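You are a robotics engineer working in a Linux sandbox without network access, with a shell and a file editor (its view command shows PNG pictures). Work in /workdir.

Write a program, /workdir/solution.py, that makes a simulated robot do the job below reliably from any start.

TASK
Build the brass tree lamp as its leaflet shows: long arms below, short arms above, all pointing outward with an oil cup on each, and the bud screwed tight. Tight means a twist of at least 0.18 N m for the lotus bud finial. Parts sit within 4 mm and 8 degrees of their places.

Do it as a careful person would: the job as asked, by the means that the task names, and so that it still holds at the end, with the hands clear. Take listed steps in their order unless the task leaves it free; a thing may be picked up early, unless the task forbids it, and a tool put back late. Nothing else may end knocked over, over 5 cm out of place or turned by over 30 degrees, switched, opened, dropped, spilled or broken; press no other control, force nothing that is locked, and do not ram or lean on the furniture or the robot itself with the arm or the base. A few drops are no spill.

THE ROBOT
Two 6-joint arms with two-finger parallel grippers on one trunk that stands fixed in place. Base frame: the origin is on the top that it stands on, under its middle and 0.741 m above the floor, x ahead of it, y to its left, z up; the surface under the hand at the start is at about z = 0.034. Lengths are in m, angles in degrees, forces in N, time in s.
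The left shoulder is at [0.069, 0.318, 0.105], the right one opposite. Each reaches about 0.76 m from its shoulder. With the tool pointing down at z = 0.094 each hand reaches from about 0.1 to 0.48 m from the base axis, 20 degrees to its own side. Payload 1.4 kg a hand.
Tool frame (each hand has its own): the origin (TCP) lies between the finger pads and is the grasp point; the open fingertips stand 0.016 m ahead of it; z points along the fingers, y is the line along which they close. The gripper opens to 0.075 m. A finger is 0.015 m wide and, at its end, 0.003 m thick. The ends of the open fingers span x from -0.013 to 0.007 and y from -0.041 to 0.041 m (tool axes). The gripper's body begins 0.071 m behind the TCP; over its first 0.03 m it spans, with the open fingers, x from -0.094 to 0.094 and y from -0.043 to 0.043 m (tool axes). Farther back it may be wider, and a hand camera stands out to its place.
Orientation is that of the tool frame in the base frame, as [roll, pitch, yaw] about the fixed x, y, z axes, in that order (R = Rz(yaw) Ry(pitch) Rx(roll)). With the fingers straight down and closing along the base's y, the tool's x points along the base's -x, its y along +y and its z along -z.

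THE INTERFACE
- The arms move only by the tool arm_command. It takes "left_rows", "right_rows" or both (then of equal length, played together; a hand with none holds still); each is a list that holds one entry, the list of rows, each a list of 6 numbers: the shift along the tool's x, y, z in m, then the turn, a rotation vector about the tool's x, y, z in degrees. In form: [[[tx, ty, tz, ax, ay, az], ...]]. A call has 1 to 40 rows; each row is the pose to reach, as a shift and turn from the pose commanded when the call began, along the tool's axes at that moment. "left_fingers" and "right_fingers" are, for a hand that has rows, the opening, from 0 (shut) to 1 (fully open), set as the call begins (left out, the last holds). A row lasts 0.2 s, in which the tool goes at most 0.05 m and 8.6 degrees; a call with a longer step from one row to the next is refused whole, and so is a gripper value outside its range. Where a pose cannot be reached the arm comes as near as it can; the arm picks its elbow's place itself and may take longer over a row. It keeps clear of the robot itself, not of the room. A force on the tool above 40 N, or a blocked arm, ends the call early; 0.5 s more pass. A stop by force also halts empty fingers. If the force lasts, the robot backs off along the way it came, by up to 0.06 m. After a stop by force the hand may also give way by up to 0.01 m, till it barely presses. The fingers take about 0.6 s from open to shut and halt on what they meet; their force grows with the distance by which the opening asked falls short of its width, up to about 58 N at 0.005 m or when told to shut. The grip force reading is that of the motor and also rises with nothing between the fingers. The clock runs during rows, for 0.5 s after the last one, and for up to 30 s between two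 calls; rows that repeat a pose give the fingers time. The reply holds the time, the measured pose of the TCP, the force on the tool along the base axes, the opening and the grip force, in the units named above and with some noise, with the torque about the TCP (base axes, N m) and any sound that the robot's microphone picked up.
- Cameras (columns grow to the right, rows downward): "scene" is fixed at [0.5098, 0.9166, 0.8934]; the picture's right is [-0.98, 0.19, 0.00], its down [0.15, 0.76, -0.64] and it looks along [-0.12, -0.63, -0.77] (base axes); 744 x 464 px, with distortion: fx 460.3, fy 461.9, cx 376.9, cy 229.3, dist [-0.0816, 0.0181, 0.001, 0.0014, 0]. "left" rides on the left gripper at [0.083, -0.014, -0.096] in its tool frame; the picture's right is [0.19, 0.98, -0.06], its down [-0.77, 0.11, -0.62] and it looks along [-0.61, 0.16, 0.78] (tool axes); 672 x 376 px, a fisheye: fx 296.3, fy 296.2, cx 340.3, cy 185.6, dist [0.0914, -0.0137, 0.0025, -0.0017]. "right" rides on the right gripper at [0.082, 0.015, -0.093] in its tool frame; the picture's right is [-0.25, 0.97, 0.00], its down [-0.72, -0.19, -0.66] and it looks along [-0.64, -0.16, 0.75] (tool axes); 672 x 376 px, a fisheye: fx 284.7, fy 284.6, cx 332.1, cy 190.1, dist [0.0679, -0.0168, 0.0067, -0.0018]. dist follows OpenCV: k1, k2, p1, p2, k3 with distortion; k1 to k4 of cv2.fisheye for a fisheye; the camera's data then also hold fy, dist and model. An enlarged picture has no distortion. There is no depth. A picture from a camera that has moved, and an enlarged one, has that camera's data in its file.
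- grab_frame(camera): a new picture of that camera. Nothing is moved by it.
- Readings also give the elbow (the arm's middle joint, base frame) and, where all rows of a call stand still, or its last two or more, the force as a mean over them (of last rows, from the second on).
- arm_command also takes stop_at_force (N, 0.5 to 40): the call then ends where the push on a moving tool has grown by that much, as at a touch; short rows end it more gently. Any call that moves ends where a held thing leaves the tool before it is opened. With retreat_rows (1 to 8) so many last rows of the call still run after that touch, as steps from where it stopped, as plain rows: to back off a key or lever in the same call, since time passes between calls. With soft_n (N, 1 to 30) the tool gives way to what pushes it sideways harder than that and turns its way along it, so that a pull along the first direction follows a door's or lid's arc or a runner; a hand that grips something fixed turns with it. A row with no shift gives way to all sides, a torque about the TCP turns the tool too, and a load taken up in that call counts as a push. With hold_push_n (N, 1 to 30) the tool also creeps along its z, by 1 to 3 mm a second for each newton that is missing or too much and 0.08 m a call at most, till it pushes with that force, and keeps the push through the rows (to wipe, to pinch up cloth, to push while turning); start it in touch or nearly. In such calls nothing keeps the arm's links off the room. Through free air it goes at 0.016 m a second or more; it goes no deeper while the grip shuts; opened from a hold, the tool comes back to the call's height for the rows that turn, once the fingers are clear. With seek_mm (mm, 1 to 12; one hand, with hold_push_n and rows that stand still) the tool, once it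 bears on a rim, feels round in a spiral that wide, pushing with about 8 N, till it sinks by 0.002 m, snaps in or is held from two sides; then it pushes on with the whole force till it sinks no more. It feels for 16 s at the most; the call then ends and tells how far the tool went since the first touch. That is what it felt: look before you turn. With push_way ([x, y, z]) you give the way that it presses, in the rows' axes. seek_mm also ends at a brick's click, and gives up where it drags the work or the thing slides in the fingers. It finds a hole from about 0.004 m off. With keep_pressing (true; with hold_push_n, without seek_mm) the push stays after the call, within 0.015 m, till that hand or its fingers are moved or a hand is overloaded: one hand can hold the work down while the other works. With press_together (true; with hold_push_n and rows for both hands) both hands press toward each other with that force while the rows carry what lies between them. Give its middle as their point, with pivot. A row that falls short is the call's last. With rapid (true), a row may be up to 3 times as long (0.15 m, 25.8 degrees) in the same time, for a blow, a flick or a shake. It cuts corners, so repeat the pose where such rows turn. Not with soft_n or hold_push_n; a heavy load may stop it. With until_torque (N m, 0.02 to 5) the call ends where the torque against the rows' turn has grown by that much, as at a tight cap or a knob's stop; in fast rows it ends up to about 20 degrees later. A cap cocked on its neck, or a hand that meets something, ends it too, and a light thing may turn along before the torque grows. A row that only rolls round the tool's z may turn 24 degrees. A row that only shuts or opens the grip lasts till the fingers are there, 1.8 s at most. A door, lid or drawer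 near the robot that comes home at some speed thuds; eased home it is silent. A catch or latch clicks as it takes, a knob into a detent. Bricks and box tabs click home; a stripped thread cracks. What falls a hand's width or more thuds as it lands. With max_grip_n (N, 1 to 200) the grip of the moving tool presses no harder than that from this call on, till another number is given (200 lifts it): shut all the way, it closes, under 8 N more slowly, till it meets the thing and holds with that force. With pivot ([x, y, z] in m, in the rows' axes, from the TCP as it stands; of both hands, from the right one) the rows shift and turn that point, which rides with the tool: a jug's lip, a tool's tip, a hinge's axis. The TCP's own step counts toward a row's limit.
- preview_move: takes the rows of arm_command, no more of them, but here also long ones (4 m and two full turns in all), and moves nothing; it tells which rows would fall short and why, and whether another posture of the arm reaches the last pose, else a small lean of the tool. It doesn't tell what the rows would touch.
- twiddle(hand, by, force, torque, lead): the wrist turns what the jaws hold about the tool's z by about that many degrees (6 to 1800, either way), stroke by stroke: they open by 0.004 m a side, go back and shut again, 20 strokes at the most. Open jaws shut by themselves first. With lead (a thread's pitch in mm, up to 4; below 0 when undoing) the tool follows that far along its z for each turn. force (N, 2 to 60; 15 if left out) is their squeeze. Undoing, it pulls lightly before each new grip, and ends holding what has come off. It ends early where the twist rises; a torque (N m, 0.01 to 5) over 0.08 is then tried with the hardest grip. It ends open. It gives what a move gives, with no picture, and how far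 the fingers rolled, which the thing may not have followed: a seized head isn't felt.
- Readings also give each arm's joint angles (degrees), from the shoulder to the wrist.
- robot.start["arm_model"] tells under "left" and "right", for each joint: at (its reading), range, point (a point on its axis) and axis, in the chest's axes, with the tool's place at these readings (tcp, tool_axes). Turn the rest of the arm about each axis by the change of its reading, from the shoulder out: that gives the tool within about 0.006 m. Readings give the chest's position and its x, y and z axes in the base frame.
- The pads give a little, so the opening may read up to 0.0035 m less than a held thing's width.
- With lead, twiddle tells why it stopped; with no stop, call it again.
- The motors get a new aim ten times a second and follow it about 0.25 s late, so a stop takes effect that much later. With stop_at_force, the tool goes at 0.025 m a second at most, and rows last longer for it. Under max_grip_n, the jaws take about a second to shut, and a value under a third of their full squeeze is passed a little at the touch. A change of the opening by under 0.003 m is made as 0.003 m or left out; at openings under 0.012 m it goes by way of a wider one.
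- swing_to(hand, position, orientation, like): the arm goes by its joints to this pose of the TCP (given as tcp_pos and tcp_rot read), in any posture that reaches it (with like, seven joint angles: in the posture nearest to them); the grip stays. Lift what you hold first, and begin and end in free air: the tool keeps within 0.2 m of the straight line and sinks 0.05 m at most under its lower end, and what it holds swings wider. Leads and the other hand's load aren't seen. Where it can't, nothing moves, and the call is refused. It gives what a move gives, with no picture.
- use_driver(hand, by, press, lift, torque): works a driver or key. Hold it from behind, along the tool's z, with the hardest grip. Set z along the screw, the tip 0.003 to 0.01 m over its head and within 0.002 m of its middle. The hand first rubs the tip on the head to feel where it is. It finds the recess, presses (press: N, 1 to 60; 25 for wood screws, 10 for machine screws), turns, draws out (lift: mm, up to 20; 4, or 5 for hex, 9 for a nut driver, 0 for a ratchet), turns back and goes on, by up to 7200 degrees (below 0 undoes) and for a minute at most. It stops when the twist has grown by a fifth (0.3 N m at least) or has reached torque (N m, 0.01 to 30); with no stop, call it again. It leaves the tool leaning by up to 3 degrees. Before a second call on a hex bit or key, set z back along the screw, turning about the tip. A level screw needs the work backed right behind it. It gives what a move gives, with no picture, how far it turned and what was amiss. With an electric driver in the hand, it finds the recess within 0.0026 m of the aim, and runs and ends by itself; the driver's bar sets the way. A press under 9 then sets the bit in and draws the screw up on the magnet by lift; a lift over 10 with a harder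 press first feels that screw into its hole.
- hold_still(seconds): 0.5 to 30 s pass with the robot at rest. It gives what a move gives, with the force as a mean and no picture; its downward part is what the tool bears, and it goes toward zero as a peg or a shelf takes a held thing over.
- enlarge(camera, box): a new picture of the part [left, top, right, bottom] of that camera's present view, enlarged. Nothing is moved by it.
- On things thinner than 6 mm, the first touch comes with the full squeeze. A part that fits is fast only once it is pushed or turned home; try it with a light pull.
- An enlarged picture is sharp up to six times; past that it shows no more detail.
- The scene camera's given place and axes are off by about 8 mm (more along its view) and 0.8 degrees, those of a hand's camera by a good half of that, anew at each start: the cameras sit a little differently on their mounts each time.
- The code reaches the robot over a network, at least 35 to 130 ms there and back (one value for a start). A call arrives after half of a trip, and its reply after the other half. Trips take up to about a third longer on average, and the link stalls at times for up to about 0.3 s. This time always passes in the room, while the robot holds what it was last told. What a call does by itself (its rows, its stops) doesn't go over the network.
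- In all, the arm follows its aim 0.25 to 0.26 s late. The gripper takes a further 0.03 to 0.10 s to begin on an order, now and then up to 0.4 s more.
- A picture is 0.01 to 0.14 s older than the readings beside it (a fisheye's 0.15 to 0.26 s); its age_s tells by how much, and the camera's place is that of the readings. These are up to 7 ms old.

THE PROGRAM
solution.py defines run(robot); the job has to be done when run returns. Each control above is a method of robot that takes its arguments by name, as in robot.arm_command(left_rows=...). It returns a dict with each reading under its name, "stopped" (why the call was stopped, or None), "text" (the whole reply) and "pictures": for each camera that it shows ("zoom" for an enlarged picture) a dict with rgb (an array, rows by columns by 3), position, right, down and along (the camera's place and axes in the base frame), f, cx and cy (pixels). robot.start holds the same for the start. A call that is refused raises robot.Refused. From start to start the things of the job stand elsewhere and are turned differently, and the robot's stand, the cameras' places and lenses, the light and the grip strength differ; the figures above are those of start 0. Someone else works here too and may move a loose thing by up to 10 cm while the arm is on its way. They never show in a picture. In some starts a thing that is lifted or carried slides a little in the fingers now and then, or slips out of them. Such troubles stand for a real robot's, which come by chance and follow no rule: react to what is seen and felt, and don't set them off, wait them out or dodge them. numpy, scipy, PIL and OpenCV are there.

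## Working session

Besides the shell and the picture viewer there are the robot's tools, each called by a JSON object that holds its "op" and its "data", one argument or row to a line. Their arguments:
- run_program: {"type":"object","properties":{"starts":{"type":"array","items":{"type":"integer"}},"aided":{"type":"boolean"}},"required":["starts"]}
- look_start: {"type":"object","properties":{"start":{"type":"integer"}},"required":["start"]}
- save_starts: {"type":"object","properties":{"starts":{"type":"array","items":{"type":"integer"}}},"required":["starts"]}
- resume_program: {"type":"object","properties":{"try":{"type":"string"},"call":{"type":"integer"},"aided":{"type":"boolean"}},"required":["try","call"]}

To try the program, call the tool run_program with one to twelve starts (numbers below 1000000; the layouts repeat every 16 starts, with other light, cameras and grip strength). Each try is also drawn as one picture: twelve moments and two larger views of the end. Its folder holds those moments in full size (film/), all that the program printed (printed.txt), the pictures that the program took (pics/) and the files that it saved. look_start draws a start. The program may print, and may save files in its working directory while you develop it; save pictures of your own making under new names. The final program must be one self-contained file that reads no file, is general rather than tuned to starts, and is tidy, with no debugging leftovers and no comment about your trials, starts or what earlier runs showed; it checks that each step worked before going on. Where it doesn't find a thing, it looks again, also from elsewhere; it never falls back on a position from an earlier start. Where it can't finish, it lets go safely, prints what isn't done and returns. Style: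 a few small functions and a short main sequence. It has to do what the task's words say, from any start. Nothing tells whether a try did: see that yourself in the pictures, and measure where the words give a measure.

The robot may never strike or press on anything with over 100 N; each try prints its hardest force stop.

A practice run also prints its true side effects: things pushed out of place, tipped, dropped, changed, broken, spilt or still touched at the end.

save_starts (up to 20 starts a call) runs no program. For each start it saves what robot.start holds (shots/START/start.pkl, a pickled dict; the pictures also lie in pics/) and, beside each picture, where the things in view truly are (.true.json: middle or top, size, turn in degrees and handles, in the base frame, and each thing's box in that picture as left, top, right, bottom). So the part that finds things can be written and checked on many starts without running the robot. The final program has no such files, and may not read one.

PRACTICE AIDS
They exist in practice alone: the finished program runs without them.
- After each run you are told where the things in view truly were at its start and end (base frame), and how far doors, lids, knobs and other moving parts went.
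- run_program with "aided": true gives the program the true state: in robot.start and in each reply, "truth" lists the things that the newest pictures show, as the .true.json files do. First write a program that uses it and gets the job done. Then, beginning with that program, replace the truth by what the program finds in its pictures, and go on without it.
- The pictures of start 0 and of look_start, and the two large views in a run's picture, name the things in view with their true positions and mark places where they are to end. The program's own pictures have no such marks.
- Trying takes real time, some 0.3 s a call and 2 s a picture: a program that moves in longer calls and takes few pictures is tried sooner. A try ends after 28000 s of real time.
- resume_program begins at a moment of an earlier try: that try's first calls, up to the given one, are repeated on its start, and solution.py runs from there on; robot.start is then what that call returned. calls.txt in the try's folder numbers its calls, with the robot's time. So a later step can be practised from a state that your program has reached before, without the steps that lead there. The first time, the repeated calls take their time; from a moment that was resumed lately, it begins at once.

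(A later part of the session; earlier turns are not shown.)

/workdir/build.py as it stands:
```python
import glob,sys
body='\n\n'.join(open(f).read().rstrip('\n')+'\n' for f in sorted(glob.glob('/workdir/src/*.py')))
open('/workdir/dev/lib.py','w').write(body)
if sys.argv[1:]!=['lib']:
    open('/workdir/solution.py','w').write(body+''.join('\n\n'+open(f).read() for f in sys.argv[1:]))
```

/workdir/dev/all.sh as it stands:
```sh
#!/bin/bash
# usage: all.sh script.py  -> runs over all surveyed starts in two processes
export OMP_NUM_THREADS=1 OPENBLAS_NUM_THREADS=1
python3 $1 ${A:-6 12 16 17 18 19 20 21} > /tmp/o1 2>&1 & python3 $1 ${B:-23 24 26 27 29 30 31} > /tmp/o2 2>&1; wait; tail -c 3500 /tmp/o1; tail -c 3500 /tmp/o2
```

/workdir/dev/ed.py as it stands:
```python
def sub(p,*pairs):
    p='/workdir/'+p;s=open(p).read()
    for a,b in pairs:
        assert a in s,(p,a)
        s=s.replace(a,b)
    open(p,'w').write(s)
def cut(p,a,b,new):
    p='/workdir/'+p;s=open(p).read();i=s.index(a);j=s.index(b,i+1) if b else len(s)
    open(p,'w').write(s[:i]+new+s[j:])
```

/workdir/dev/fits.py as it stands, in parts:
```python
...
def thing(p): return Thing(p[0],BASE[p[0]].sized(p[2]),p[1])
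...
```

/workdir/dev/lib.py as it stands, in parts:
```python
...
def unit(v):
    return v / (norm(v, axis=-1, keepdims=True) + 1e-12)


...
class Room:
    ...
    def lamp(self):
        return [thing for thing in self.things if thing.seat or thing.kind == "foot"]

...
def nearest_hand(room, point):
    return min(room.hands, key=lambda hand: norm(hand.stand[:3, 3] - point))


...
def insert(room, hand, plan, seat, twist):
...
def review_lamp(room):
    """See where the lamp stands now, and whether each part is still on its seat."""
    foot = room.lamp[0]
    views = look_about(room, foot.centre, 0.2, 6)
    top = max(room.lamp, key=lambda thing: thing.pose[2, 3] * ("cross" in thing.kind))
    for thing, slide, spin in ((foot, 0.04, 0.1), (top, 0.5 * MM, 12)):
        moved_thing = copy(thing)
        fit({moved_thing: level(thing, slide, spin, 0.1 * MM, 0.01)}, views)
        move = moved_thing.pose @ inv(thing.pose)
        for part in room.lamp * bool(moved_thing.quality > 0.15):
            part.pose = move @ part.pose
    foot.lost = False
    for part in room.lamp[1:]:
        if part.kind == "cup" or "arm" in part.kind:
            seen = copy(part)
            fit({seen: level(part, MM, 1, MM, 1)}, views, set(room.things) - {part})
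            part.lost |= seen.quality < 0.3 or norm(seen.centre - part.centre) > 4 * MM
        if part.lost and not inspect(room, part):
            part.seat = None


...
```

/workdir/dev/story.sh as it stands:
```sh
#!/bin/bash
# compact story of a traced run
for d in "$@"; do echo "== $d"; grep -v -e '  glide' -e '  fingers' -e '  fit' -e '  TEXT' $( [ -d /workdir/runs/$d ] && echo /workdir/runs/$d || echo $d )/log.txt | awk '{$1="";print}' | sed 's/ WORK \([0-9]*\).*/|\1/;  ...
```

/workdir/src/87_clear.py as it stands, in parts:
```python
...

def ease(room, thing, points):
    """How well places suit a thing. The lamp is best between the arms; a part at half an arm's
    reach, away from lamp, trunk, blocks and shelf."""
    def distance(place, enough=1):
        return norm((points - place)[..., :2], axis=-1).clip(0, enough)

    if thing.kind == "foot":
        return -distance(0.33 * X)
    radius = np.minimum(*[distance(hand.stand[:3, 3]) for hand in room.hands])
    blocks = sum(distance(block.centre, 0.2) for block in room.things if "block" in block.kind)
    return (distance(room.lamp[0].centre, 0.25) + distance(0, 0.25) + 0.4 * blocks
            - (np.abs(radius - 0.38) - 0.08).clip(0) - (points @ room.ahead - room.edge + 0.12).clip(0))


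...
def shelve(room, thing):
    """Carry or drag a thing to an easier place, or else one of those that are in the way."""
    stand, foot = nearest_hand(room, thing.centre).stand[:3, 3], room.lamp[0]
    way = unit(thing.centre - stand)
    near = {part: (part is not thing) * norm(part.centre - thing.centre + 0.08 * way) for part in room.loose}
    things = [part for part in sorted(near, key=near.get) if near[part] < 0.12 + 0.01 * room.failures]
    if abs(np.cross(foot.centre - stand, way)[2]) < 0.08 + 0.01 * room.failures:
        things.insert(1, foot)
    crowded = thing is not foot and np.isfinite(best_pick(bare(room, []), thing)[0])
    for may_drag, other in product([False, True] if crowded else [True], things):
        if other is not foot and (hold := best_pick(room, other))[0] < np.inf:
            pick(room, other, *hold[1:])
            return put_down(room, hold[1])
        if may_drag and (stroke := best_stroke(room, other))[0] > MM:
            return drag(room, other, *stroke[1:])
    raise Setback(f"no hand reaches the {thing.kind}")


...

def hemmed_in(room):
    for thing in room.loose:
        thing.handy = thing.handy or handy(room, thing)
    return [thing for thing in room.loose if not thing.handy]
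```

```bash
cd /workdir; cat > /tmp/e.py <<'E'
import sys;sys.path.insert(0,'/workdir/dev')
from ed import *
sub('src/87_clear.py',("def ease(room","MIDDLE = 0.33 * X\n\n\ndef ease(room"),
("""    if thing.kind == "foot":
        return -distance(0.33 * X)
    radius = np.minimum(*[distance(hand.stand[:3, 3]) for hand in room.hands])
""","""    radius = np.minimum(*[distance(hand.stand[:3, 3]) for hand in room.hands])
    if thing.kind == "foot":
        return -distance(MIDDLE) - 2 * (0.32 - radius).clip(0)
"""),
("""def hemmed_in(room):
""","""def hemmed_in(room):
    \"\"\"The things to move before building on: the bare foot if an arm's base crowds it, else parts.\"\"\"
    if len(room.lamp) == 1 and ease(room, room.lamp[0], room.lamp[0].centre) < -0.38:
        return room.lamp
"""))
cut('src/87_clear.py','    stand, foot = nearest_hand','    crowded =','''    foot = room.lamp[0]
    goal = MIDDLE if thing is foot else nearest_hand(room, thing.centre).stand[:3, 3]
    way, leeway = unit((thing.centre - goal) * [1, 1, 0]), 0.01 * room.failures + 0.08 * (thing is foot)
    near = {part: norm(part.centre - thing.centre + 0.08 * way) for part in room.loose if part is not thing}
    things = [thing] + [part for part in sorted(near, key=near.get) if near[part] < 0.12 + leeway]
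    if thing is not foot and abs(np.cross(foot.centre - goal, way)[2]) < 0.08 + leeway:
        things.insert(1, foot)
''')
sub('src/87_clear.py',("way, leeway =","way, more ="),("0.12 + leeway","0.12 + more"),("0.08 + leeway","0.08 + more"))
E
python3 /tmp/e.py; python3 build.py lib; cat dev/t_drag.py
```

```text
from zmap import *
def mdrag(room,t,h,S,m):
    print('  drag',t.kind,t.centre,S[:3,2],(m[[9,19],:2]*1e3).round().ravel(),'at',(inv(t.pose)@S@[0,0,FINGERTIP,1]*1e3).round()[:3],flush=True);t.pose=shift(m[-1])@t.pose;t.pose=shift(room.ahead*min(0,room.shelf_gap(t.cloud).min()))@t.pose;t.handy=False
def mpick(room,t,h,g,w): print('  pick',t.kind,t.centre,(t.pose@g)[2,:3],flush=True);room.things.remove(t)
lib.drag=mdrag;lib.pick=mpick;lib.put_down=lambda *a:0
for a in sys.argv[1:]:
    room=state(*a.split(':')) if ':' in a else cached(a);t0=time.time();print(a);IM=[]
    for k in range(9):
        ts=hemmed_in(room)
        if not ts or room.failures>2 or time.time()-t0>200: break
        try: shelve(room,ts[room.failures%len(ts)]);room.failures=0
        except Setback as e: print('  ',e);room.failures+=1
    if ts: cv2.imwrite(f'/tmp/d{a[-2:]}.png',zdraw(room,ts[0],k=900)[...,::-1]);save_state(room,f'/tmp/d{a[-2:]}.pkl');print(ts[0].centre,ts[0].pose[2,:3])
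    print('  left',len(ts),'%.0fs'%(time.time()-t0),flush=True)
```

```bash
cd /workdir/dev; A="6 16 21" B="19 17 27" timeout 575 ./all.sh t_drag.py
```

```text
6
  drag foot [0.25 0.35 0.09] [ 0.37 -0.12 -0.92] [ 69. -54. 125. -36.] at [49. 15. 26.]
  pick cup [0.74 0.46 0.01] [ 0.    0.65 -0.76]
  drag long arm [0.82 0.43 0.  ] [ 0.83  0.36 -0.42] [-29.  23. -90.  63.] at [90. 16. 27.]
  left 0 38s
16
  drag foot [0.32 0.35 0.08] [ 0.29  0.07 -0.95] [ -18.  -75.   19. -142.] at [58. 15. 18.]
  pick bud [0.19 0.24 0.01] [-0.03  0.25 -0.97]
  drag long arm [0.74 0.25 0.01] [ 0.82 -0.24 -0.53] [-53. -20. -79. -32.] at [75.  8.  7.]
  left 0 45s
21
  left 0 10s
19
  drag foot [0.24 0.34 0.08] [ 0.1   0.01 -0.99] [ 69. -42. 104. -96.] at [-51. -21.  21.]
  drag long arm [0.72 0.45 0.01] [ 0.83  0.18 -0.53] [ -72.   46. -178.   29.] at [ 90. -14.  25.]
  pick short arm [0.48 0.26 0.01] [-0.43 -0.08 -0.9 ]
  pick cup [0.77 0.25 0.01] [ 0.01  0.77 -0.64]
  left 0 39s
17
  drag foot [0.28 0.34 0.09] [ 0.25 -0.47 -0.85] [ 47. -12. 101. -87.] at [58.  0. 24.]
  pick short arm [0.36 0.14 0.  ] [-0.28 -0.07 -0.96]
  left 0 31s
27
  pick spacer [0.78 0.26 0.02] [-0.82 -0.41 -0.4 ]
  left 0 11s
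```

```bash
cd /workdir; python3 build.py dev/prelude.py dev/trace.py; rm -rf src_038; cp -r src src_038; df -h /workdir | tail -1; du -sh runs
```

```text
/dev/vda        252G  9.6G   72G  12% /
7.6G	runs
```

{"op": "run_program", "data": {
  "starts": [38,35,37,40,43,41],
  "aided": true
}}

```text
start 38: the simulator could not run this start; take another

start 35: the program ran to its end; ended at 2964 s after 1521 calls; force stops 0; side effects: none; picture: runs/039_start35/film.png
truly, at the start (base frame, m): lamp foot middle [0.242, 0.347, 0.084], turned 81.0 degrees; large cross middle [0.605, 0.138, 0.008], turned -127.0 degrees; long lamp arm middle [0.723, 0.448, 0.005], turned 13.0 degrees; oil cup middle [0.327, 0.168, 0.012], turned 11.0 degrees; long lamp arm middle [0.663, 0.546, 0.005], turned 178.0 degrees; oil cup middle [0.188, 0.171, 0.012], turned -67.0 degrees; long lamp arm middle [0.44, 0.241, 0.005], turned -81.0 degrees; oil cup middle [0.521, 0.34, 0.012], turned -175.0 degrees; long lamp arm middle [0.478, 0.429, 0.005], turned 2.0 degrees; oil cup middle [0.547, 0.526, 0.012], turned -27.0 degrees; small cross middle [0.392, 0.103, 0.008], turned -142.0 degrees; short lamp arm middle [0.278, 0.108, 0.005], turned 138.0 degrees; oil cup middle [0.773, 0.253, 0.012], turned 96.0 degrees; short lamp arm middle [0.482, 0.258, 0.005], turned -63.0 degrees; oil cup middle [0.496, 0.155, 0.012], turned -85.0 degrees; short lamp arm middle [0.439, -0.051, 0.005], turned 152.0 degrees
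truly, at the end (base frame, m): lamp foot middle [0.33, 0.257, 0.084], turned 71.0 degrees; large cross middle [0.33, 0.257, 0.07], turned -110.0 degrees; long lamp arm middle [0.308, 0.198, 0.088], turned -110.0 degrees; oil cup middle [0.304, 0.32, 0.198], turned 83.0 degrees; long lamp arm middle [0.352, 0.316, 0.088], turned 70.0 degrees; oil cup middle [0.294, 0.16, 0.12], turned -88.0 degrees; long lamp arm middle [0.271, 0.279, 0.088], turned 160.0 degrees; oil cup middle [0.366, 0.353, 0.12], turned -146.0 degrees; long lamp arm middle [0.389, 0.236, 0.088], turned -20.0 degrees; oil cup middle [0.427, 0.222, 0.12], turned -117.0 degrees; small cross middle [0.33, 0.257, 0.148], turned -158.0 degrees; short lamp arm middle [0.313, 0.298, 0.166], turned 112.0 degrees; oil cup middle [0.394, 0.283, 0.198], turned 83.0 degrees; short lamp arm middle [0.347, 0.216, 0.166], turned -68.0 degrees; oil cup middle [0.233, 0.293, 0.12], turned -75.0 degrees; short lamp arm middle [0.289, 0.24, 0.166], turned -158.0 degrees
Setback: the foot is not where it should be
Setback: the right arm was stopped: out of reach
Setback: the right arm was stopped: out of reach
The lamp is built, and the bud bore 0.43 N m.

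start 37: the program ran to its end; ended at 2215 s after 1171 calls; force stops 0; side effects: none; picture: runs/039_start37/film.png
truly, at the start (base frame, m): lamp foot middle [0.36, 0.15, 0.078], turned -143.0 degrees; large cross middle [0.563, 0.406, 0.003], turned 148.0 degrees; long lamp arm middle [0.555, 0.337, 0.0], turned 52.0 degrees; oil cup middle [0.768, 0.348, 0.007], turned 174.0 degrees; long lamp arm middle [0.451, 0.197, 0.0], turned 137.0 degrees; oil cup middle [0.428, 0.344, 0.007], turned 118.0 degrees; long lamp arm middle [0.6, 0.516, 0.0], turned 177.0 degrees; oil cup middle [0.181, 0.267, 0.007], turned -123.0 degrees; long lamp arm middle [0.518, 0.079, 0.0], turned -112.0 degrees; oil cup middle [0.705, 0.44, 0.007], turned -16.0 degrees; small cross middle [0.078, 0.167, 0.003], turned 140.0 degrees; short lamp arm middle [0.451, -0.055, 0.0], turned -111.0 degrees; oil cup middle [0.156, 0.031, 0.007], turned 94.0 degrees; short lamp arm middle [0.377, -0.165, 0.0], turned 167.0 degrees; oil cup middle [0.352, -0.022, 0.007], turned -33.0 degrees; short lamp arm middle [0.287, -0.214, 0.0], turned 62.0 degrees
truly, at the end (base frame, m): lamp foot middle [0.363, 0.155, 0.078], turned -145.0 degrees; large cross middle [0.363, 0.155, 0.064], turned 35.0 degrees; long lamp arm middle [0.413, 0.19, 0.082], turned 35.0 degrees; oil cup middle [0.298, 0.173, 0.19], turned 5.0 degrees; long lamp arm middle [0.327, 0.204, 0.082], turned 125.0 degrees; oil cup middle [0.345, 0.09, 0.19], turned 120.0 degrees; long lamp arm middle [0.398, 0.104, 0.082], turned -55.0 degrees; oil cup middle [0.304, 0.236, 0.113], turned 158.0 degrees; long lamp arm middle [0.313, 0.119, 0.082], turned -145.0 degrees; oil cup middle [0.428,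 0.137, 0.19], turned -73.0 degrees; small cross middle [0.363, 0.155, 0.14], turned 165.0 degrees; short lamp arm middle [0.374, 0.197, 0.159], turned 75.0 degrees; oil cup middle [0.381, 0.22, 0.19], turned -172.0 degrees; short lamp arm middle [0.321, 0.167, 0.159], turned 165.0 degrees; oil cup middle [0.445, 0.213, 0.113], turned -6.0 degrees; short lamp arm middle [0.405, 0.143, 0.159], turned -15.0 degrees
The lamp is built, and the bud bore 0.37 N m.

start 40: the program ran to its end; ended at 2906 s after 1497 calls; force stops 0; side effects: none; picture: runs/039_start40/film.png
truly, at the start (base frame, m): lamp foot middle [0.378, 0.232, 0.084], turned -116.0 degrees; large cross middle [0.48, 0.348, 0.002], turned 120.0 degrees; long lamp arm middle [0.817, 0.341, -0.001], turned -128.0 degrees; oil cup middle [0.187, 0.162, 0.007], turned 45.0 degrees; long lamp arm middle [0.643, 0.351, 0.026], turned -36.0 degrees; oil cup middle [0.42, 0.635, 0.007], turned 148.0 degrees; long lamp arm middle [0.45, 0.436, -0.001], turned -8.0 degrees; oil cup middle [0.595, 0.558, 0.007], turned 4.0 degrees; long lamp arm middle [0.605, 0.202, -0.001], turned 158.0 degrees; oil cup middle [0.661, 0.53, 0.007], turned 120.0 degrees; small cross middle [0.52, 0.156, 0.002], turned 75.0 degrees; short lamp arm middle [0.168, -0.163, -0.001], turned 144.0 degrees; oil cup middle [0.461, 0.104, 0.007], turned 81.0 degrees; short lamp arm middle [0.354, -0.148, -0.001], turned -89.0 degrees; oil cup middle [0.226, 0.243, 0.007], turned -168.0 degrees; short lamp arm middle [0.176, -0.042, -0.001], turned 125.0 degrees
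truly, at the end (base frame, m): lamp foot middle [0.379, 0.236, 0.084], turned -116.0 degrees; large cross middle [0.379, 0.236, 0.069], turned 153.0 degrees; long lamp arm middle [0.409, 0.296, 0.088], turned 63.0 degrees; oil cup middle [0.309, 0.215, 0.205], turned 7.0 degrees; long lamp arm middle [0.438, 0.205, 0.088], turned -27.0 degrees; oil cup middle [0.358, 0.307, 0.205], turned -1.0 degrees; long lamp arm middle [0.319, 0.267, 0.088], turned 153.0 degrees; oil cup middle [0.476, 0.185, 0.122], turned -27.0 degrees; long lamp arm middle [0.348, 0.177, 0.088], turned -117.0 degrees; oil cup middle [0.4, 0.167, 0.205], turned 75.0 degrees; small cross middle [0.379, 0.236, 0.152], turned 107.0 degrees; short lamp arm middle [0.393, 0.191, 0.171], turned -73.0 degrees; oil cup middle [0.281, 0.286, 0.122], turned 67.0 degrees; short lamp arm middle [0.425, 0.25, 0.171], turned 17.0 degrees; oil cup middle [0.329, 0.138, 0.122], turned 154.0 degrees; short lamp arm middle [0.334, 0.223, 0.171], turned -163.0 degrees
Setback: the long arm is not where it should be
Setback: the cup slipped from the fingers
Setback: the cup is not where it should be
Setback: the cup has moved
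Setback: the bud slipped from the fingers
The lamp is built, and the bud bore 0.40 N m.

start 43: the program ran to its end; ended at 2284 s after 1190 calls; force stops 0; side effects: none; picture: runs/039_start43/film.png
truly, at the start (base frame, m): lamp foot middle [0.362, 0.18, 0.083], turned -122.0 degrees; large cross middle [0.651, 0.536, 0.002], turned -57.0 degrees; long lamp arm middle [0.624, 0.344, 0.022], turned 17.0 degrees; long lamp arm middle [0.611, 0.096, -0.002], turned 72.0 degrees; oil cup middle [0.504, 0.253, 0.007], turned -25.0 degrees; long lamp arm middle [0.503, 0.122, -0.002], turned -137.0 degrees; oil cup middle [0.472, 0.328, 0.007], turned -164.0 degrees; long lamp arm middle [0.543, 0.537, -0.002], turned 26.0 degrees; oil cup middle [0.162, 0.184, 0.007], turned -149.0 degrees; small cross middle [0.296, 0.369, 0.002], turned 114.0 degrees; short lamp arm middle [0.066, -0.113, -0.001], turned -4.0 degrees; oil cup middle [0.142, 0.102, 0.007], turned -156.0 degrees; short lamp arm middle [0.31, -0.138, -0.001], turned -41.0 degrees; oil cup middle [0.491, 0.017, 0.007], turned 90.0 degrees; short lamp arm middle [0.186, -0.024, -0.001], turned -131.0 degrees; oil cup middle [0.159, 0.044, 0.007], turned 113.0 degrees
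truly, at the end (base frame, m): lamp foot middle [0.362, 0.183, 0.083], turned -121.0 degrees; large cross middle [0.362, 0.183, 0.068], turned -123.0 degrees; long lamp arm middle [0.399, 0.239, 0.088], turned 57.0 degrees; oil cup middle [0.423, 0.275, 0.121], turned -124.0 degrees; long lamp arm middle [0.307, 0.22, 0.088], turned 147.0 degrees; oil cup middle [0.347, 0.255, 0.205], turned 51.0 degrees; long lamp arm middle [0.326, 0.128, 0.088], turned -123.0 degrees; oil cup middle [0.434, 0.198, 0.205], turned -147.0 degrees; long lamp arm middle [0.418, 0.147, 0.088], turned -33.0 degrees; oil cup middle [0.454, 0.123, 0.121], turned -126.0 degrees; small cross middle [0.363, 0.184, 0.151], turned 102.0 degrees; short lamp arm middle [0.353, 0.23, 0.171], turned 102.0 degrees; oil cup middle [0.378, 0.112, 0.205], turned 140.0 degrees; oil cup middle [0.302, 0.092, 0.121], turned 106.0 degrees; short lamp arm middle [0.372, 0.137, 0.171], turned -78.0 degrees; oil cup middle [0.27, 0.244, 0.121], turned 90.0 degrees
Setback: the long arm is not where it should be
Setback: the right arm was stopped: out of reach
The lamp is built, and the bud bore 0.36 N m.

start 41: the program ran to its end; ended at 3998 s after 2292 calls; force stops 0; side effects: none; picture: runs/039_start41/film.png
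truly, at the start (base frame, m): lamp foot middle [0.38, 0.18, 0.08], turned -124.0 degrees; large cross middle [0.37, 0.352, 0.003], turned -83.0 degrees; long lamp arm middle [0.594, 0.393, 0.0], turned 16.0 degrees; oil cup middle [0.549, 0.105, 0.008], turned -135.0 degrees; long lamp arm middle [0.445, 0.52, 0.0], turned 162.0 degrees; oil cup middle [0.32, 0.41, 0.008], turned -20.0 degrees; long lamp arm middle [0.748, 0.326, 0.0], turned -54.0 degrees; oil cup middle [0.615, 0.529, 0.008], turned 43.0 degrees; long lamp arm middle [0.673, 0.182, 0.0], turned -169.0 degrees; oil cup middle [0.438, 0.275, 0.008], turned 124.0 degrees; small cross middle [0.27, 0.092, 0.003], turned -173.0 degrees; oil cup middle [0.284, 0.277, 0.008], turned 62.0 degrees; short lamp arm middle [0.463, -0.042, 0.001], turned -16.0 degrees; short lamp arm middle [0.34, -0.121, 0.001], turned 40.0 degrees; oil cup middle [0.216, 0.017, 0.008], turned -127.0 degrees; short lamp arm middle [0.141, 0.121, 0.001], turned -122.0 degrees
truly, at the end (base frame, m): 
Setback: the long arm slipped from the fingers
Setback: the long arm is not on its seat
Setback: the long arm is not on its seat
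Setback: the long arm is not where it should be
Setback: the cup is not on its seat
Setback: the cup is not on its seat
Setback: the cup is not on its seat
Setback: the spacer slipped from the fingers
Setback: the short arm is not on its seat
Setback: the short arm is not on its seat
Setback: the short arm is not on its seat
Setback: the right arm was stopped: out of reach
Setback: the right arm was stopped: out of reach
Setback: the right arm was stopped: out of reach
Setback: the right arm was stopped: out of reach
Setback: the bud does not slide on
Setback: the bud is not where it should be
Setback: no long arm is to be seen
Setback: no long arm is to be seen
Setback: no long arm is to be seen
Setback: no long arm is to be seen
Setback: no long arm is to be seen
Setback: no long arm is to be seen
Setback: dev limit
Not done: 1 x bud not fitted, 1 x long arm not fitted, 1 x short arm not fitted, 4 x cup not fitted, the bud's twist is 0.00 N m.
```

```bash
cd /workdir/dev; ./story.sh 039_start41 039_start35 039_start40; ls ../runs/039_start38 | head -5; ./story.sh 039_start38; tail -3 ../runs/039_start38/log.txt; dmesg 2>/dev/null | tail -3; free -m
```

```text
== 039_start41
|1,first_look,shelve LA,drag LA L |2,look_about,shelve LA,drag LA L |3,look_about,pick LX L,insL |4,pick LA L,insL |5,pick LA L,ho,insR |6,pick LA L,!!LA slipped from the fingers |7,look_about,pick LA L,ho,insR,!!LA is not on its seat |8,insR,!!LA is not on its seat |9,put_down R,!!LA is not where it should be |10,look_about,pick LA R,insR |11,pick LA L,ho,ho,insL |12,pick cup R,insR |13,pick cup L,insL |14,pick cup R,insR,!!cup is not on its seat |15,insR,!!cup is not on its seat |16,insR,!!cup is not on its seat |17,put_down R,pick cup L,insL |18,pick cup R,insR |19,pick spacer L,!!spacer slipped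 from the fingers |20,look_about,pick spacer L,insL |21,pick SX L,insL |22,pick SA L,insL |23,pick SA R,insR |24,pick SA L,ho,insR,!!SA is not on its seat |25,insR,!!SA is not on its seat |26,insR,!!SA is not on its seat |27,put_down R,pick SA R,ho,insL |28,pick SA R,!!R arm was stopped: out of reach,!!R arm was stopped: out of reach |29,pick SA R,!!R arm was stopped: out of reach,!!R arm was stopped: out of reach |30,pick SA R,!!R arm was stopped: out of reach,!!R arm was stopped: out of reach |31,pick SA R,!!R arm was stopped: out of reach,!!R arm was stopped: out of reach |32,shelve SA,drag SA R |33,look_about,pick SA R,ho,insL |34,pick cup L,insL |35,pick cup L,insL |36,pick cup L,insL |37,pick cup L,insL |38,pick bud L,insL,!!bud does not slide on |39,insL,!!bud is not where it should be |40,review_lamp,look_about,inspect cup,!!cup is not where it should be,!!cup is not on its seat,inspect cup,!!cup is not where it should be,!!cup is not where it should be,!!cup is not where it should be,inspect cup,!!cup is not where it should be,!!cup is not where it should be,!!cup is not where it should be,inspect cup,!!cup is not where it should be,!!cup is not where it should be,!!cup is not where it should be,inspect cup,!!cup is not where it should be,!!cup is not on its seat,inspect cup,!!cup is not where it should be,!!cup is not where it should be,!!cup is not where it should be,inspect LA,!!LA is not where it should be,!!LA is not where it should be,!!LA is not where it should be,inspect LA,!!LA is not where it should be,inspect cup,inspect SA,!!SA is not where it should be,!!SA is not where it should be,!!SA is not where it should be,inspect cup,inspect bud,!!bud is not where it should be,!!bud is not where it should be,!!bud is not where it should be,inspect LA,inspect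 LA,look_about,look_about,look_about,look_about,look_about,look_about,look_about,look_about,!!no LA is to be seen |41,look_about,!!no LA is to be seen |42,look_about,!!no LA is to be seen |43,look_about,!!no LA is to be seen |44,look_about,!!no LA is to be seen |45,look_about,!!no LA is to be seen |46,!!dev limit,
== 039_start35
|1,first_look,shelve foot,drag foot L,!!foot is not where it should be |2,review_lamp,look_about,shelve foot,drag foot L |3,review_lamp,look_about,shelve foot,drag foot L |4,review_lamp,look_about,shelve foot,drag foot R,!!R arm was stopped: out of reach |5,review_lamp,look_about,shelve foot,drag foot L |6,review_lamp,look_about,shelve LA,drag LA L |7,look_about,shelve cup,pick cup L,put_down L |8,pick LX L,insL |9,pick LA L,insL |10,pick LA L,ho,insR |11,pick LA L,ho,ho,!!R arm was stopped: out of reach |12,ho,insL |13,pick LA L,ho,ho,insL |14,pick cup R,insR |15,pick cup L,insL |16,pick cup L,insL |17,pick cup R,insR |18,pick spacer L,insL |19,pick SX L,insL |20,pick SA L,ho,insR |21,pick SA R,ho,insL |22,pick SA R,ho,insL |23,shelve SA,drag SA L |24,look_about,shelve SA,drag SA L |25,look_about,pick SA L,ho,ho,insL |26,pick cup L,insL |27,pick cup L,insL |28,pick cup R,insR |29,pick cup R,ho,insL |30,pick bud R,insR |31,screw_down |32,review_lamp,look_about,inspect cup,inspect cup,inspect cup,inspect cup,inspect cup,inspect cup,inspect cup,
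== 039_start40
|1,first_look,shelve LA,drag LA L |2,look_about,shelve bud,pick bud L,put_down L |3,shelve LA,drag LA L |4,look_about,shelve LA,pick LA L,!!LA is not where it should be |5,look_about,shelve LA,drag LA L |6,look_about,pick LX L,insL |7,pick LA L,insL |8,pick LA L,ho,insR |9,pick LA L,ho,ho,!!R arm finds no free way,insL |10,pick LA L,ho,ho,insL |11,pick cup R,insR |12,pick cup L,!!cup slipped from the fingers |13,look_about,pick cup L,insL |14,pick cup L,!!cup is not where it should be |15,look_about,pick cup L,insL |16,pick cup R,insR |17,pick spacer L,insL |18,shelve SX,drag SX R |19,look_about,pick SX L,insL |20,pick SA L,ho,ho,insL |21,pick SA R,ho,insL |22,pick SA L,ho,insR |23,pick SA R,ho,ho,ho,insL |24,pick cup L,insL |25,pick cup R,insR |26,pick cup L,insL |27,pick cup L,!!cup has moved |28,pick cup L,ho,insR |29,pick bud L,ho,!!bud slipped from the fingers |30,look_about,pick bud L,ho,insR |31,screw_down |32,review_lamp,look_about,inspect LA,
== 039_start38

               total        used        free      shared  buff/cache   available
Mem:            3984         396        2901          13         943        3588
Swap:              0           0           0ls: cannot access '../runs/039_start38': No such file or directory
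grep: 039_start38/log.txt: No such file or directory
tail: cannot open '../runs/039_start38/log.txt' for reading: No such file or directory
```

View /workdir/runs/039_start41/film.png

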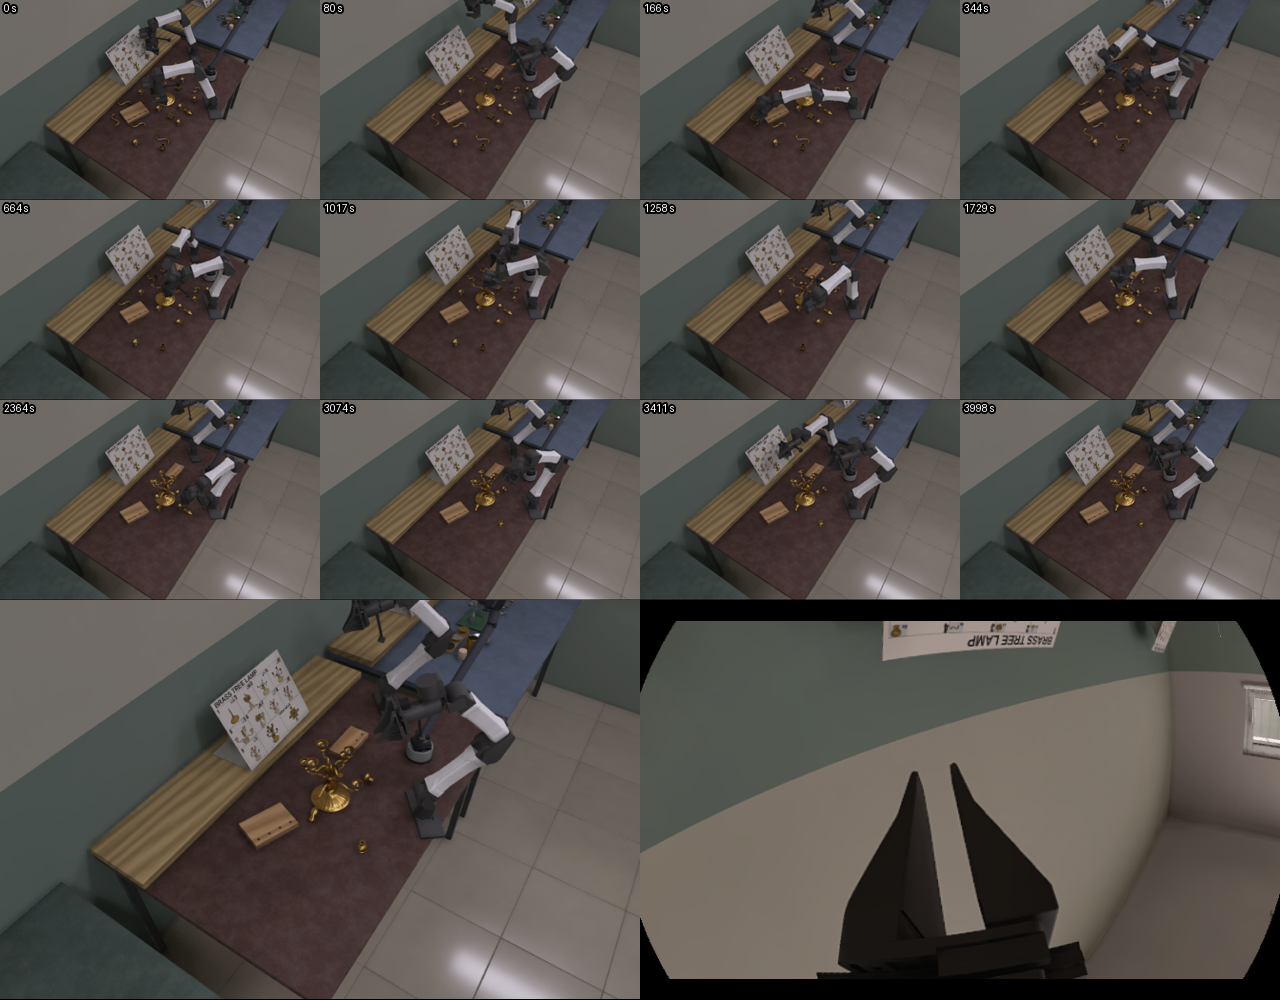

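```bash
cd /workdir/runs/039_start41; awk '/WORK 38 /,/WORK 40 /' log.txt | grep -v 'glide settle' | cut -c1-170 | sed 's/  */ /g'
```

```text
3566 WORK 38 t 2469.1 cpu 526
3569 pick bud left
3574 fingers left 41.0 -> 41.3 0.1 F [ 0. -0.5 -0.2]
3579 fit243 bud q0.86 [-1.9 -1.8 1.4] [0.1 0.1 1.3]
3585 glide pick [-0.7 -0.2 -0.4] [0.1 0.1 0.2] z15.3 F [ 0.2 -0.6 0.8] T [ 0.02 -0.01 0. ]
3586 fit244 bud q0.82 [0.8 0.5 0.3] [-0.3 -0.3 0. ]
3587 fingers left 0.0 -> 28.8 54.1 F [-0.5 -1.2 -0.2]
3590 glide pick [-0.7 1.2 -1.9] [ 0.3 0.4 -0. ] z83.0 F [-0.9 0.1 -1.2] T [0.03 0. 0. ]
3591 fit245 bud q0.78 [ 1.9 -0.2 0.1] [-0.3 -0.4 1.8]
3591 insert left bud
3608 fit246 bud q0.85 [ 0.5 0.4 -0.5] [ 0.2 0. -0.6] foot q0.32 [ 0.2 -0.4 -0.5] [0. 0. 0.]
3608 fit247 bud q0.87 [ 1. 0.6 -0.3] [ 0.2 -0. -2. ] foot q0.41 [-2.7 -1.8 1.2] [ 0.1 -0.2 0. ]
3608 fit248 bud q0.87 [ 1. 0.6 -0.3] [ 0.2 0. -2.7] foot q0.41 [-2.9 -1.7 1.2] [ 0.1 -0.2 0.1]
3609 fit249 bud q0.86 [ 0.9 0.6 -0.3] [ 0.2 0. -3.2] foot q0.53 [-2.9 -1.7 1.2] [ 0.2 -0.2 0. ]
3609 fit250 bud q0.86 [ 1.3 0.6 -0.2] [ 0.4 -0.3 10.5] foot q0.28 [-7.1 -4. 2.9] [ 0.3 -0.5 0.5]
3609 fit251 bud q0.84 [1.3 1.3 0.2] [1.1 0.5 7.8] foot q0.55 [-2.9 -0.7 1.5] [ 0.2 -0.2 0.1]
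3613 glide line_up [-1.5 -0.4 -2.5] [ 0.2 0.8 -0.3] z224.3 F [ 1.1 0.9 -1.4] T [-0.02 0.04 -0.01]
3615 fit252 bud q0.81 [ 0.2 0.4 -0.2] [ 0. -0.1 -0. ] foot q0.32 [ 1.2 -0.9 0.8] [0.1 0.1 0. ]
3615 fit253 bud q0.82 [-0. 0.2 -0.2] [-0.1 0. 0.6] foot q0.28 [ 5.1 -3.1 4.9] [0.4 0.2 1.2]
3616 fit254 bud q0.80 [ 0.3 0.3 -0.2] [-0. -0.2 3. ] foot q0.27 [ 3.1 -0.7 4. ] [0.2 0.1 0.6]
3616 fit255 bud q0.65 [-6.7 -1.7 -3.6] [ 0.6 -0. -0.6] foot q0.36 [-5.1 -4.9 -2.5] [-0.4 0.1 -0.2]
3616 fit256 bud q0.78 [ 0.1 0.2 -0.2] [ -0.1 -0. -13.1] foot q0.33 [4.9 1.7 9.8] [0. 0.7 5.9]
3616 fit257 bud q0.83 [ 0.2 0.4 -0.2] [ 0. -0.1 -2.6] foot q0.31 [ 7.1 0.1 10.6] [-0.4 -0. 5.6]
3633 glide slide_on [ 1.1 -0. 2.5] [-0.2 -0.6 0.2] z211.3 F [ 0. -0.2 -0.8] T [ 0. -0.01 0.03]
3642 glide slide_on [1.3 0.1 2.6] [-0.2 -0.7 0.3] z211.4 F [ 0.2 -0.8 -0.7] T [0.03 0. 0.01]
3646 glide slide_on [-0.5 -0.1 -0.2] [-0. -0.2 -0.1] z214.2 F [ 0.6 -0.7 -0.6] T [ 0.03 -0.02 -0.01]
3653 glide slide_on [ 1.3 -0. 2.4] [-0.1 -0.7 0.1] z211.2 F [-0.2 0.2 0.4] T [ 0.02 0.01 -0.04]
3657 glide slide_on [2.3 0.4 5.9] [-0.2 -1.4 0.4] z210.6 F [0.3 0.2 3.2] T [ 0.02 0.05 -0.01]
3666 glide slide_on [3.4 0.6 6. ] [-0.2 -1.4 0.6] z210.6 F [ 0. -0.1 2.7] T [ 0.08 0.04 -0.01]
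3670 glide slide_on [-0.4 1.3 0.2] [ 0.1 -0. 0.1] z213.8 F [0.6 0.3 0.5] T [0.01 0.01 0. ]
3677 glide slide_on [3.1 1.4 5.9] [-0. -1.5 0.7] z210.6 F [0.1 0.2 0.9] T [ 0.06 0.03 -0.07]
3681 glide slide_on [ 0.5 0. -0.4] [-0.1 0. -0.2] z213.2 F [ 1. 0.7 -1.5] T [-0.05 0. 0.05]
3689 glide slide_on [ 3.5 -0.4 6.2] [-0.5 -1.8 0.5] z210.9 F [-0.1 0.2 1.9] T [ 0.01 0. -0.01]
3693 glide slide_on [ 0.3 -0.1 0.3] [-0. 0. -0.] z214.3 F [ 0.5 -0.9 -0.3] T [ 0.02 -0.01 0. ]
3701 glide slide_on [3.2 0.3 5.9] [-0.2 -1.8 0.6] z210.6 F [-0.9 1.3 0.5] T [ 0.03 -0.03 0.02]
3705 glide slide_on [ 0.1 -0.1 0.3] [-0. -0.1 -0. ] z213.9 F [-0.1 0.7 -1.2] T [ 0.03 0.05 -0.01]
3713 glide slide_on [3.2 0.4 5.7] [-0.5 -1.6 0.5] z210.4 F [-0.1 -1.4 2.7] T [ 0. 0. -0.01]
3717 glide slide_on [-0.3 -0.2 0.4] [ 0.1 0.1 -0.1] z213.7 F [-0.6 0.1 -1.2] T [-0.02 -0.03 0. ]
3725 glide slide_on [3.7 0.6 6. ] [-0.4 -1.8 0.6] z210.7 F [ 0.6 -0.1 2.3] T [0. 0.01 0.04]
3729 glide slide_on [0. 0. 0.3] [-0. 0.1 -0.2] z213.9 F [-0.7 0.6 -1. ] T [ 0.01 0. -0.03]
3738 glide slide_on [3. 0.9 5.6] [-0.1 -1.5 0.5] z210.3 F [0.1 1.3 2.7] T [ 0.04 0.04 -0.01]
3742 glide slide_on [-0. 0.8 0.8] [ 0.2 -0.2 0.1] z214.1 F [-0.8 0.8 -1.2] T [0.03 0.01 0.02]
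3751 glide slide_on [3.2 0.1 5.7] [-0.4 -1.5 0.5] z210.4 F [0.1 0.3 3.3] T [ 0.02 0. -0.02]
3755 glide slide_on [ 0. -0.3 0.2] [-0. 0. 0.] z213.6 F [ 0.3 0.6 -2.4] T [ 0. -0.01 -0.01]
3764 glide slide_on [3.9 0.8 5.9] [-0.6 -1.7 0.7] z210.5 F [ 0.4 -0.2 1.2] T [ 0.02 -0.01 0.01]
3768 glide slide_on [-0.6 0.3 -0.1] [ 0. 0.1 -0.2] z213.4 F [ 0. 0.3 -0.9] T [-0.04 0.02 -0.03]
3778 glide slide_on [3.2 1. 5.8] [-0.3 -1.6 0.5] z210.5 F [0. 0.5 1.6] T [ 0. 0. -0.03]
3782 glide slide_on [-0.5 1. -1. ] [ 0.1 -0.1 -0. ] z212.4 F [-0.7 -1.4 -1.6] T [-0.02 -0.01 0.03]
3791 glide slide_on [3.3 0.8 5.9] [-0.5 -1.7 0.6] z210.6 F [0.4 0.7 2.2] T [ 0.09 0.02 -0.05]
3791 SETBACK the bud does not slide on
3795 glide insert [-1.1 0.6 -1.1] [ 0.1 0.2 -0. ] z231.7 F [ 0.2 -0.3 -0.3] T [-0.01 0. -0.01]
3795 WORK 39 t 2587.9 cpu 536
3797 insert left bud
3805 fit258 bud q0.48 [-3. -0.3 0.5] [-0.3 4.1 -0.6] foot q0.22 [ 1.8 -3.4 0.7] [0.2 0.1 0.1]
3806 fit259 bud q0.75 [-6.8 -1. 0.4] [-0.8 7.5 -2.3] foot q0.22 [ 1.2 -3.8 1.9] [0.1 0.3 0.3]
3806 fit260 bud q0.78 [-6.1 -0.8 0.4] [-0.6 6.9 -2.3] foot q0.33 [ 0.1 -4.6 3.5] [ 0.1 -0.1 0.6]
3806 fit261 bud q0.73 [-7.1 -1.1 0.4] [-0.2 7.6 7.6] foot q0.25 [ 0.6 3.1 -2. ] [-0.3 0.2 -0.1]
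3806 fit262 bud q0.76 [-6.3 -0.7 0.3] [0.3 6.9 8.3] foot q0.21 [ 4. -2.8 -10.6] [-0.6 0.8 -2.1]
3807 fit263 bud q0.75 [-6.8 -1.1 0.2] [-0.8 7.1 -2.5] foot q0.35 [1.3 1.4 5.9] [-0.2 0.6 5.2]
3811 glide line_up [-0.9 0.1 0.3] [ 0.2 0.2 -0.1] z230.8 F [-1.5 1.6 -2.3] T [ 0.04 0.01 -0.02]
3813 fit264 bud q0.78 [-0.2 -1.2 0.3] [-1.2 0.5 -0.6] foot q0.31 [2.5 3.8 0.3] [-0.2 0.1 -0. ]
3813 fit265 bud q0.76 [-0.2 -1.2 0.3] [-1.2 0.5 2.1] foot q0.29 [ 3.4 5. -0.6] [-0.3 0.2 0.1]
3813 fit266 bud q0.57 [ 0.1 -1.2 0.3] [-1.3 0.5 8.1] foot q0.24 [0.6 4.8 2.5] [-0.3 0.4 -0.4]
3814 fit267 bud q0.76 [-0.1 -1.2 0.3] [-1.2 0.5 2. ] foot q0.31 [1.9 4.9 0.9] [-0.5 0.5 -0.3]
3814 fit268 bud q0.74 [-0. -1.1 0.3] [-1.1 0.4 -4.3] foot q0.30 [3.9 6.5 0.4] [-0.1 -0.1 2.1]
3814 fit269 bud q0.75 [ 0.4 -0.9 0.4] [-1. 0.1 -2.6] foot q0.28 [2.5 6.4 2.5] [-0.1 0.4 6.2]
3818 glide line_up [-0. -0.6 0.1] [ 0. 0.1 -0.3] z230.6 F [-0.1 0.5 -1.9] T [0. 0. 0.02]
3820 fit270 bud q0.77 [-0.4 -0.3 -0. ] [-0.2 -0.4 0.8] foot q0.26 [-0.1 2. 0.4] [-0.1 -0. 0. ]
3820 fit271 bud q0.77 [-0.5 -0.3 -0. ] [-0.3 -0.5 2.5] foot q0.29 [-0.4 2. 0.2] [-0.3 0.3 -0.1]
3821 fit272 bud q0.72 [-0.4 -0.2 -0. ] [ 0.1 -0.4 3.5] foot q0.31 [0.6 2.5 0.5] [-0.1 0.1 -0.2]
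3821 fit273 bud q0.76 [-0.4 -0.2 -0. ] [-0.1 -0.3 -1.8] foot q0.22 [ 0.7 2.6 -0.3] [-0.1 0. 1.3]
3821 fit274 bud q0.76 [-0.4 -0.1 -0. ] [ 0. -0.3 -13.6] foot q0.27 [-1.4 1.7 -0.3] [-0.4 0.7 1.3]
3822 fit275 bud q0.76 [-0.4 -0.4 -0. ] [ -0.2 -0.7 -10.6] foot q0.29 [-3.2 -4.3 7.6] [-1.2 1.7 -0.1]
3832 glide slide_on [ 0.3 -0.1 0.6] [ 0.1 0.1 -0. ] z212.4 F [-0.4 0.7 -1.3] T [-0.01 0.01 0. ]
3834 glide slide_on [0.6 0.2 2.6] [ 0.1 -0.2 0.2] z210.3 F [-0.2 -0.5 1.8] T [-0.01 0.05 0. ]
3839 fit276 bud q0.75 [1.1 0.8 0.1] [0.6 0.1 0.7]
3845 TEXT ['heard: thud'] [-39.8, -18.8, 32.2, 22.3, 49.9, -27.2] [36.6, 9.8, 28.8, -57.3, 50.2, -77.0]
3845 fingers left 36.8 -> 36.7 0.1 F [1.1 1. 0.1]
3848 glide let_go [0.1 0.7 0.2] [-0.1 -0.1 -0.1] z270.0 F [ 0.2 -0.2 0.2] T [-0.02 -0.04 0.01]
3850 fit277 bud q0.10 [-1.9 -0.5 -0.7] [-0.4 2.2 0.2]
3850 fit278 bud q0.14 [-3.7 0.9 -8.1] [ 1. -0.8 0.1]
3850 fit279 bud q0.12 [ -5.9 -1.6 -18.9] [ 1.6 -0.4 0.8]
3850 fit280 bud q0.18 [ -9.5 1.2 -18.3] [6.3 3.9 1.1]
3851 fit281 bud q0.21 [ -3.3 -4.4 -19.5] [ -2.7 -11.6 -2.3]
3851 fit282 bud q0.22 [ 4.4 1.1 -22.1] [4.6 4.6 3.5]
3851 SETBACK the bud is not where it should be
3851 WORK 40 t 2621.1 cpu 548
```

```bash
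cd /workdir/dev; python3 fits.py 039_start41 246 249 252; cat ../src/55_fit.py
```

```text
# ---------------------------------------------------------------- fitting shapes to pictures

class Thing:
    """A thing in the room. Once fitted, a part has a seat: its carrier, and its pose on that."""

    def __init__(self, kind, shape, pose, seat=None):
        self.kind, self.shape, self.pose, self.seat = kind, shape, pose, seat
        self.quality, self.lost, self.handy = 0.0, False, False

    @property
    def skin(self):
        return apply(self.pose, self.shape.skin)

    @property
    def cloud(self):
        return apply(self.pose, self.shape.cloud)

    @property
    def centre(self):
        return apply(self.pose, self.shape.bounds[None, :3])[0]

    def hides(self, points, eye):
        local = apply(inv(self.pose), np.vstack([eye, points]))
        near = behind(self.shape.bounds[None], local[1:], local[0])
        if near.any():
            near[near] = self.shape.hides(local[1:][near], local[0])
        return near

    def outline(self, view, others):
        """What the view should show of the thing's edges: points, directions, silhouette flags."""
        eye = apply(inv(self.pose), view.eye[None])[0]
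        step = max(0.6 * MM, 3 * norm(eye) / view.f, self.shape.bounds[3] / 60)
        points, ways, rim = self.shape.outline(eye, step)
        keep = view.shows(apply(self.pose, points), dict.fromkeys([self, *others]))
        return points[keep], ways[keep], rim[keep]


def behind(spheres, points, eye):
    """Whether any of the spheres meets the line from each point to the eye."""
    rays, centres = points - eye, spheres[:, :3] - eye
    length = norm(rays, axis=1)
    along = centres @ rays.T / length
    stop = np.clip(along, 0, length)
    return ((centres**2).sum(1)[:, None] - 2 * stop * along + stop**2 < spheres[:, 3:]**2).any(0)


def on_screen(view, pose, points, ways):
    """Pixels of edge points, and the unit normals of the edges there."""
    pixels = view.project(apply(pose, points))
    along = view.project(apply(pose, points + 0.1 * MM * ways)) - pixels
    return pixels, unit(along[:, ::-1] * [1, -1])


def search(thing, views, spread, others, sizes):
    """Try poses and sizes round the thing's own, ever closer round the best, against the edges
    and the brass."""
    start, shape, best = thing.pose, thing.shape, np.zeros((1, len(spread) + 1))
    reach = max(norm(apply(screw(spread), shape.balls[:, :3]) - shape.balls[:, :3], axis=2).max(),
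                sizes * np.abs(shape.balls).max())
    for share in (1, 0.5, 0.25, 0.12, 0.06):
        tries = np.vstack([best, RNG.choice(best, 700) + share * RNG.normal(size=(700, len(spread) + 1))])
        poses, score, count = start @ screw(tries[:, 1:] @ spread), 0, 1
        poses[:, :3, :3] *= (1 + sizes * tries[:, :1, None]) * shape.size / thing.shape.size
        for view in views:
            outline = thing.outline(view, others)
            points, ways, rim = (a[::len(a) // 90 + 1] for a in outline)
            normals = on_screen(view, thing.pose, points, ways)[1]
            slack = max(2, (0.6 * share * reach + 0.3 * MM) * view.f / norm(view.eye - start[:3, 3]))
            edge, brass = view.distances(view.project(apply(poses, points)), normals)
            score += ((1 - edge / slack).clip(0)**2 + rim * (1 - np.abs(brass) / slack).clip(0)
                      - (brass / slack).clip(0, 1)).sum(1)
            count += len(points)
        best = tries[np.argsort(0.004 * (tries**2).sum(1) - score / count)[:12]]
        thing.pose, thing.shape = start @ screw(best[0, 1:] @ spread), shape.sized(1 + sizes * best[0, 0])


def reconcile(thing, views, others):
    """Shift the thing, and the cameras after the first, till each view shows it where it is."""
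    seen = []
    for view in views:
        start = thing.pose
        search(thing, [view], 2 * MM * np.eye(3, 6), others, 0)
        seen.append(thing.pose)
        thing.pose = start
    thing.pose = seen[0]
    for view, pose in zip(views, seen):
        view.pose = seen[0] @ inv(pose) @ view.pose


def edge_equations(thing, view, points, ways, slack):
    """Weighted misses of outline points from the edges, their slopes by the thing's pose, by the
    camera's pose and by the thing's size, and which of the points are met."""
    relative = inv(view.pose) @ thing.pose
    pixels, normals = on_screen(view, thing.pose, points, ways)
    miss, found = view.nearest_edges(pixels, normals)
    p = apply(relative, points)
    push = np.c_[normals, -(normals * p[:, :2]).sum(1) / p[:, 2]] * view.f / p[:, 2:]
    own = push @ relative[:3, :3]
    slopes = np.c_[own, np.radians(np.cross(points, own)), -push, -np.radians(np.cross(p, push)), (points * own).sum(1)]
    blur = np.hypot(0.6, 0.12 * MM * view.f / p[:, 2])
    slack = blur + slack * view.f / p[:, 2]
    weight = found / (1 + (miss / slack)**2) / np.maximum(2.5 * blur, slack / 2)
    return slopes * weight[:, None], miss * weight, found & (np.abs(miss) < 2 * blur)


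def fit(spreads, views, others=(), sizes=0, at_odds=False):
    """Move things till their outlines lie on the edges in the views. `spreads` gives each thing
    the moves, as rows of screws, by which it may well be off. The cameras after the first may be
    off a little, too, or even be `at_odds`, and the things' size by the share `sizes`."""
    things, others = list(spreads), [*others, *spreads]
    starts = [item.pose for item in things + views]
    for thing in things[::-1]:
        search(thing, views, spreads[thing], others, sizes)
        if at_odds and thing is things[-1]:
            reconcile(thing, views, others)
    camera = np.diag([2 * MM] * 3 + [0.3] * 3)
    basis = block_diag(*spreads.values(), 0 * camera, *[camera] * len(views[1:]), [[sizes]])
    moves = unscrew(inv(starts) @ [item.pose for item in things + views])
    state, growth = np.linalg.lstsq(basis.T, np.append(moves, 0))[0], 1
    for round_, slack in enumerate(4 * MM * np.linspace(1, 0.15, 16)**3):
        if round_ % 4 == 0:
            outlines = [[thing.outline(view, others) for view in views] for thing in things]
        A, b = np.eye(len(state)), -state
        for i, thing in enumerate(things):
            met = []
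            for j, (view, (points, ways, _)) in enumerate(zip(views, outlines[i]), len(things)):
                slopes, miss, good = edge_equations(thing, view, points * growth, ways, slack)
                J = slopes @ basis[:, np.r_[6 * i:6 * i + 6, 6 * j:6 * j + 6, -1]].T
                A, b, met = A + J.T @ J, b + J.T @ miss, [*met, *good]
            thing.quality = np.sum(met) / (len(met) + 10)
        state = state + np.linalg.solve(A, b)
        growth = 1 + state @ basis[:, -1]
        for item, pose in zip(things + views, starts @ screw((state @ basis)[:-1].reshape(-1, 6))):
            item.pose = pose
    for view, start in zip(views, starts[len(things):]):
        view.pose = start
    for thing in things:
        thing.shape = thing.shape.sized(growth)
```

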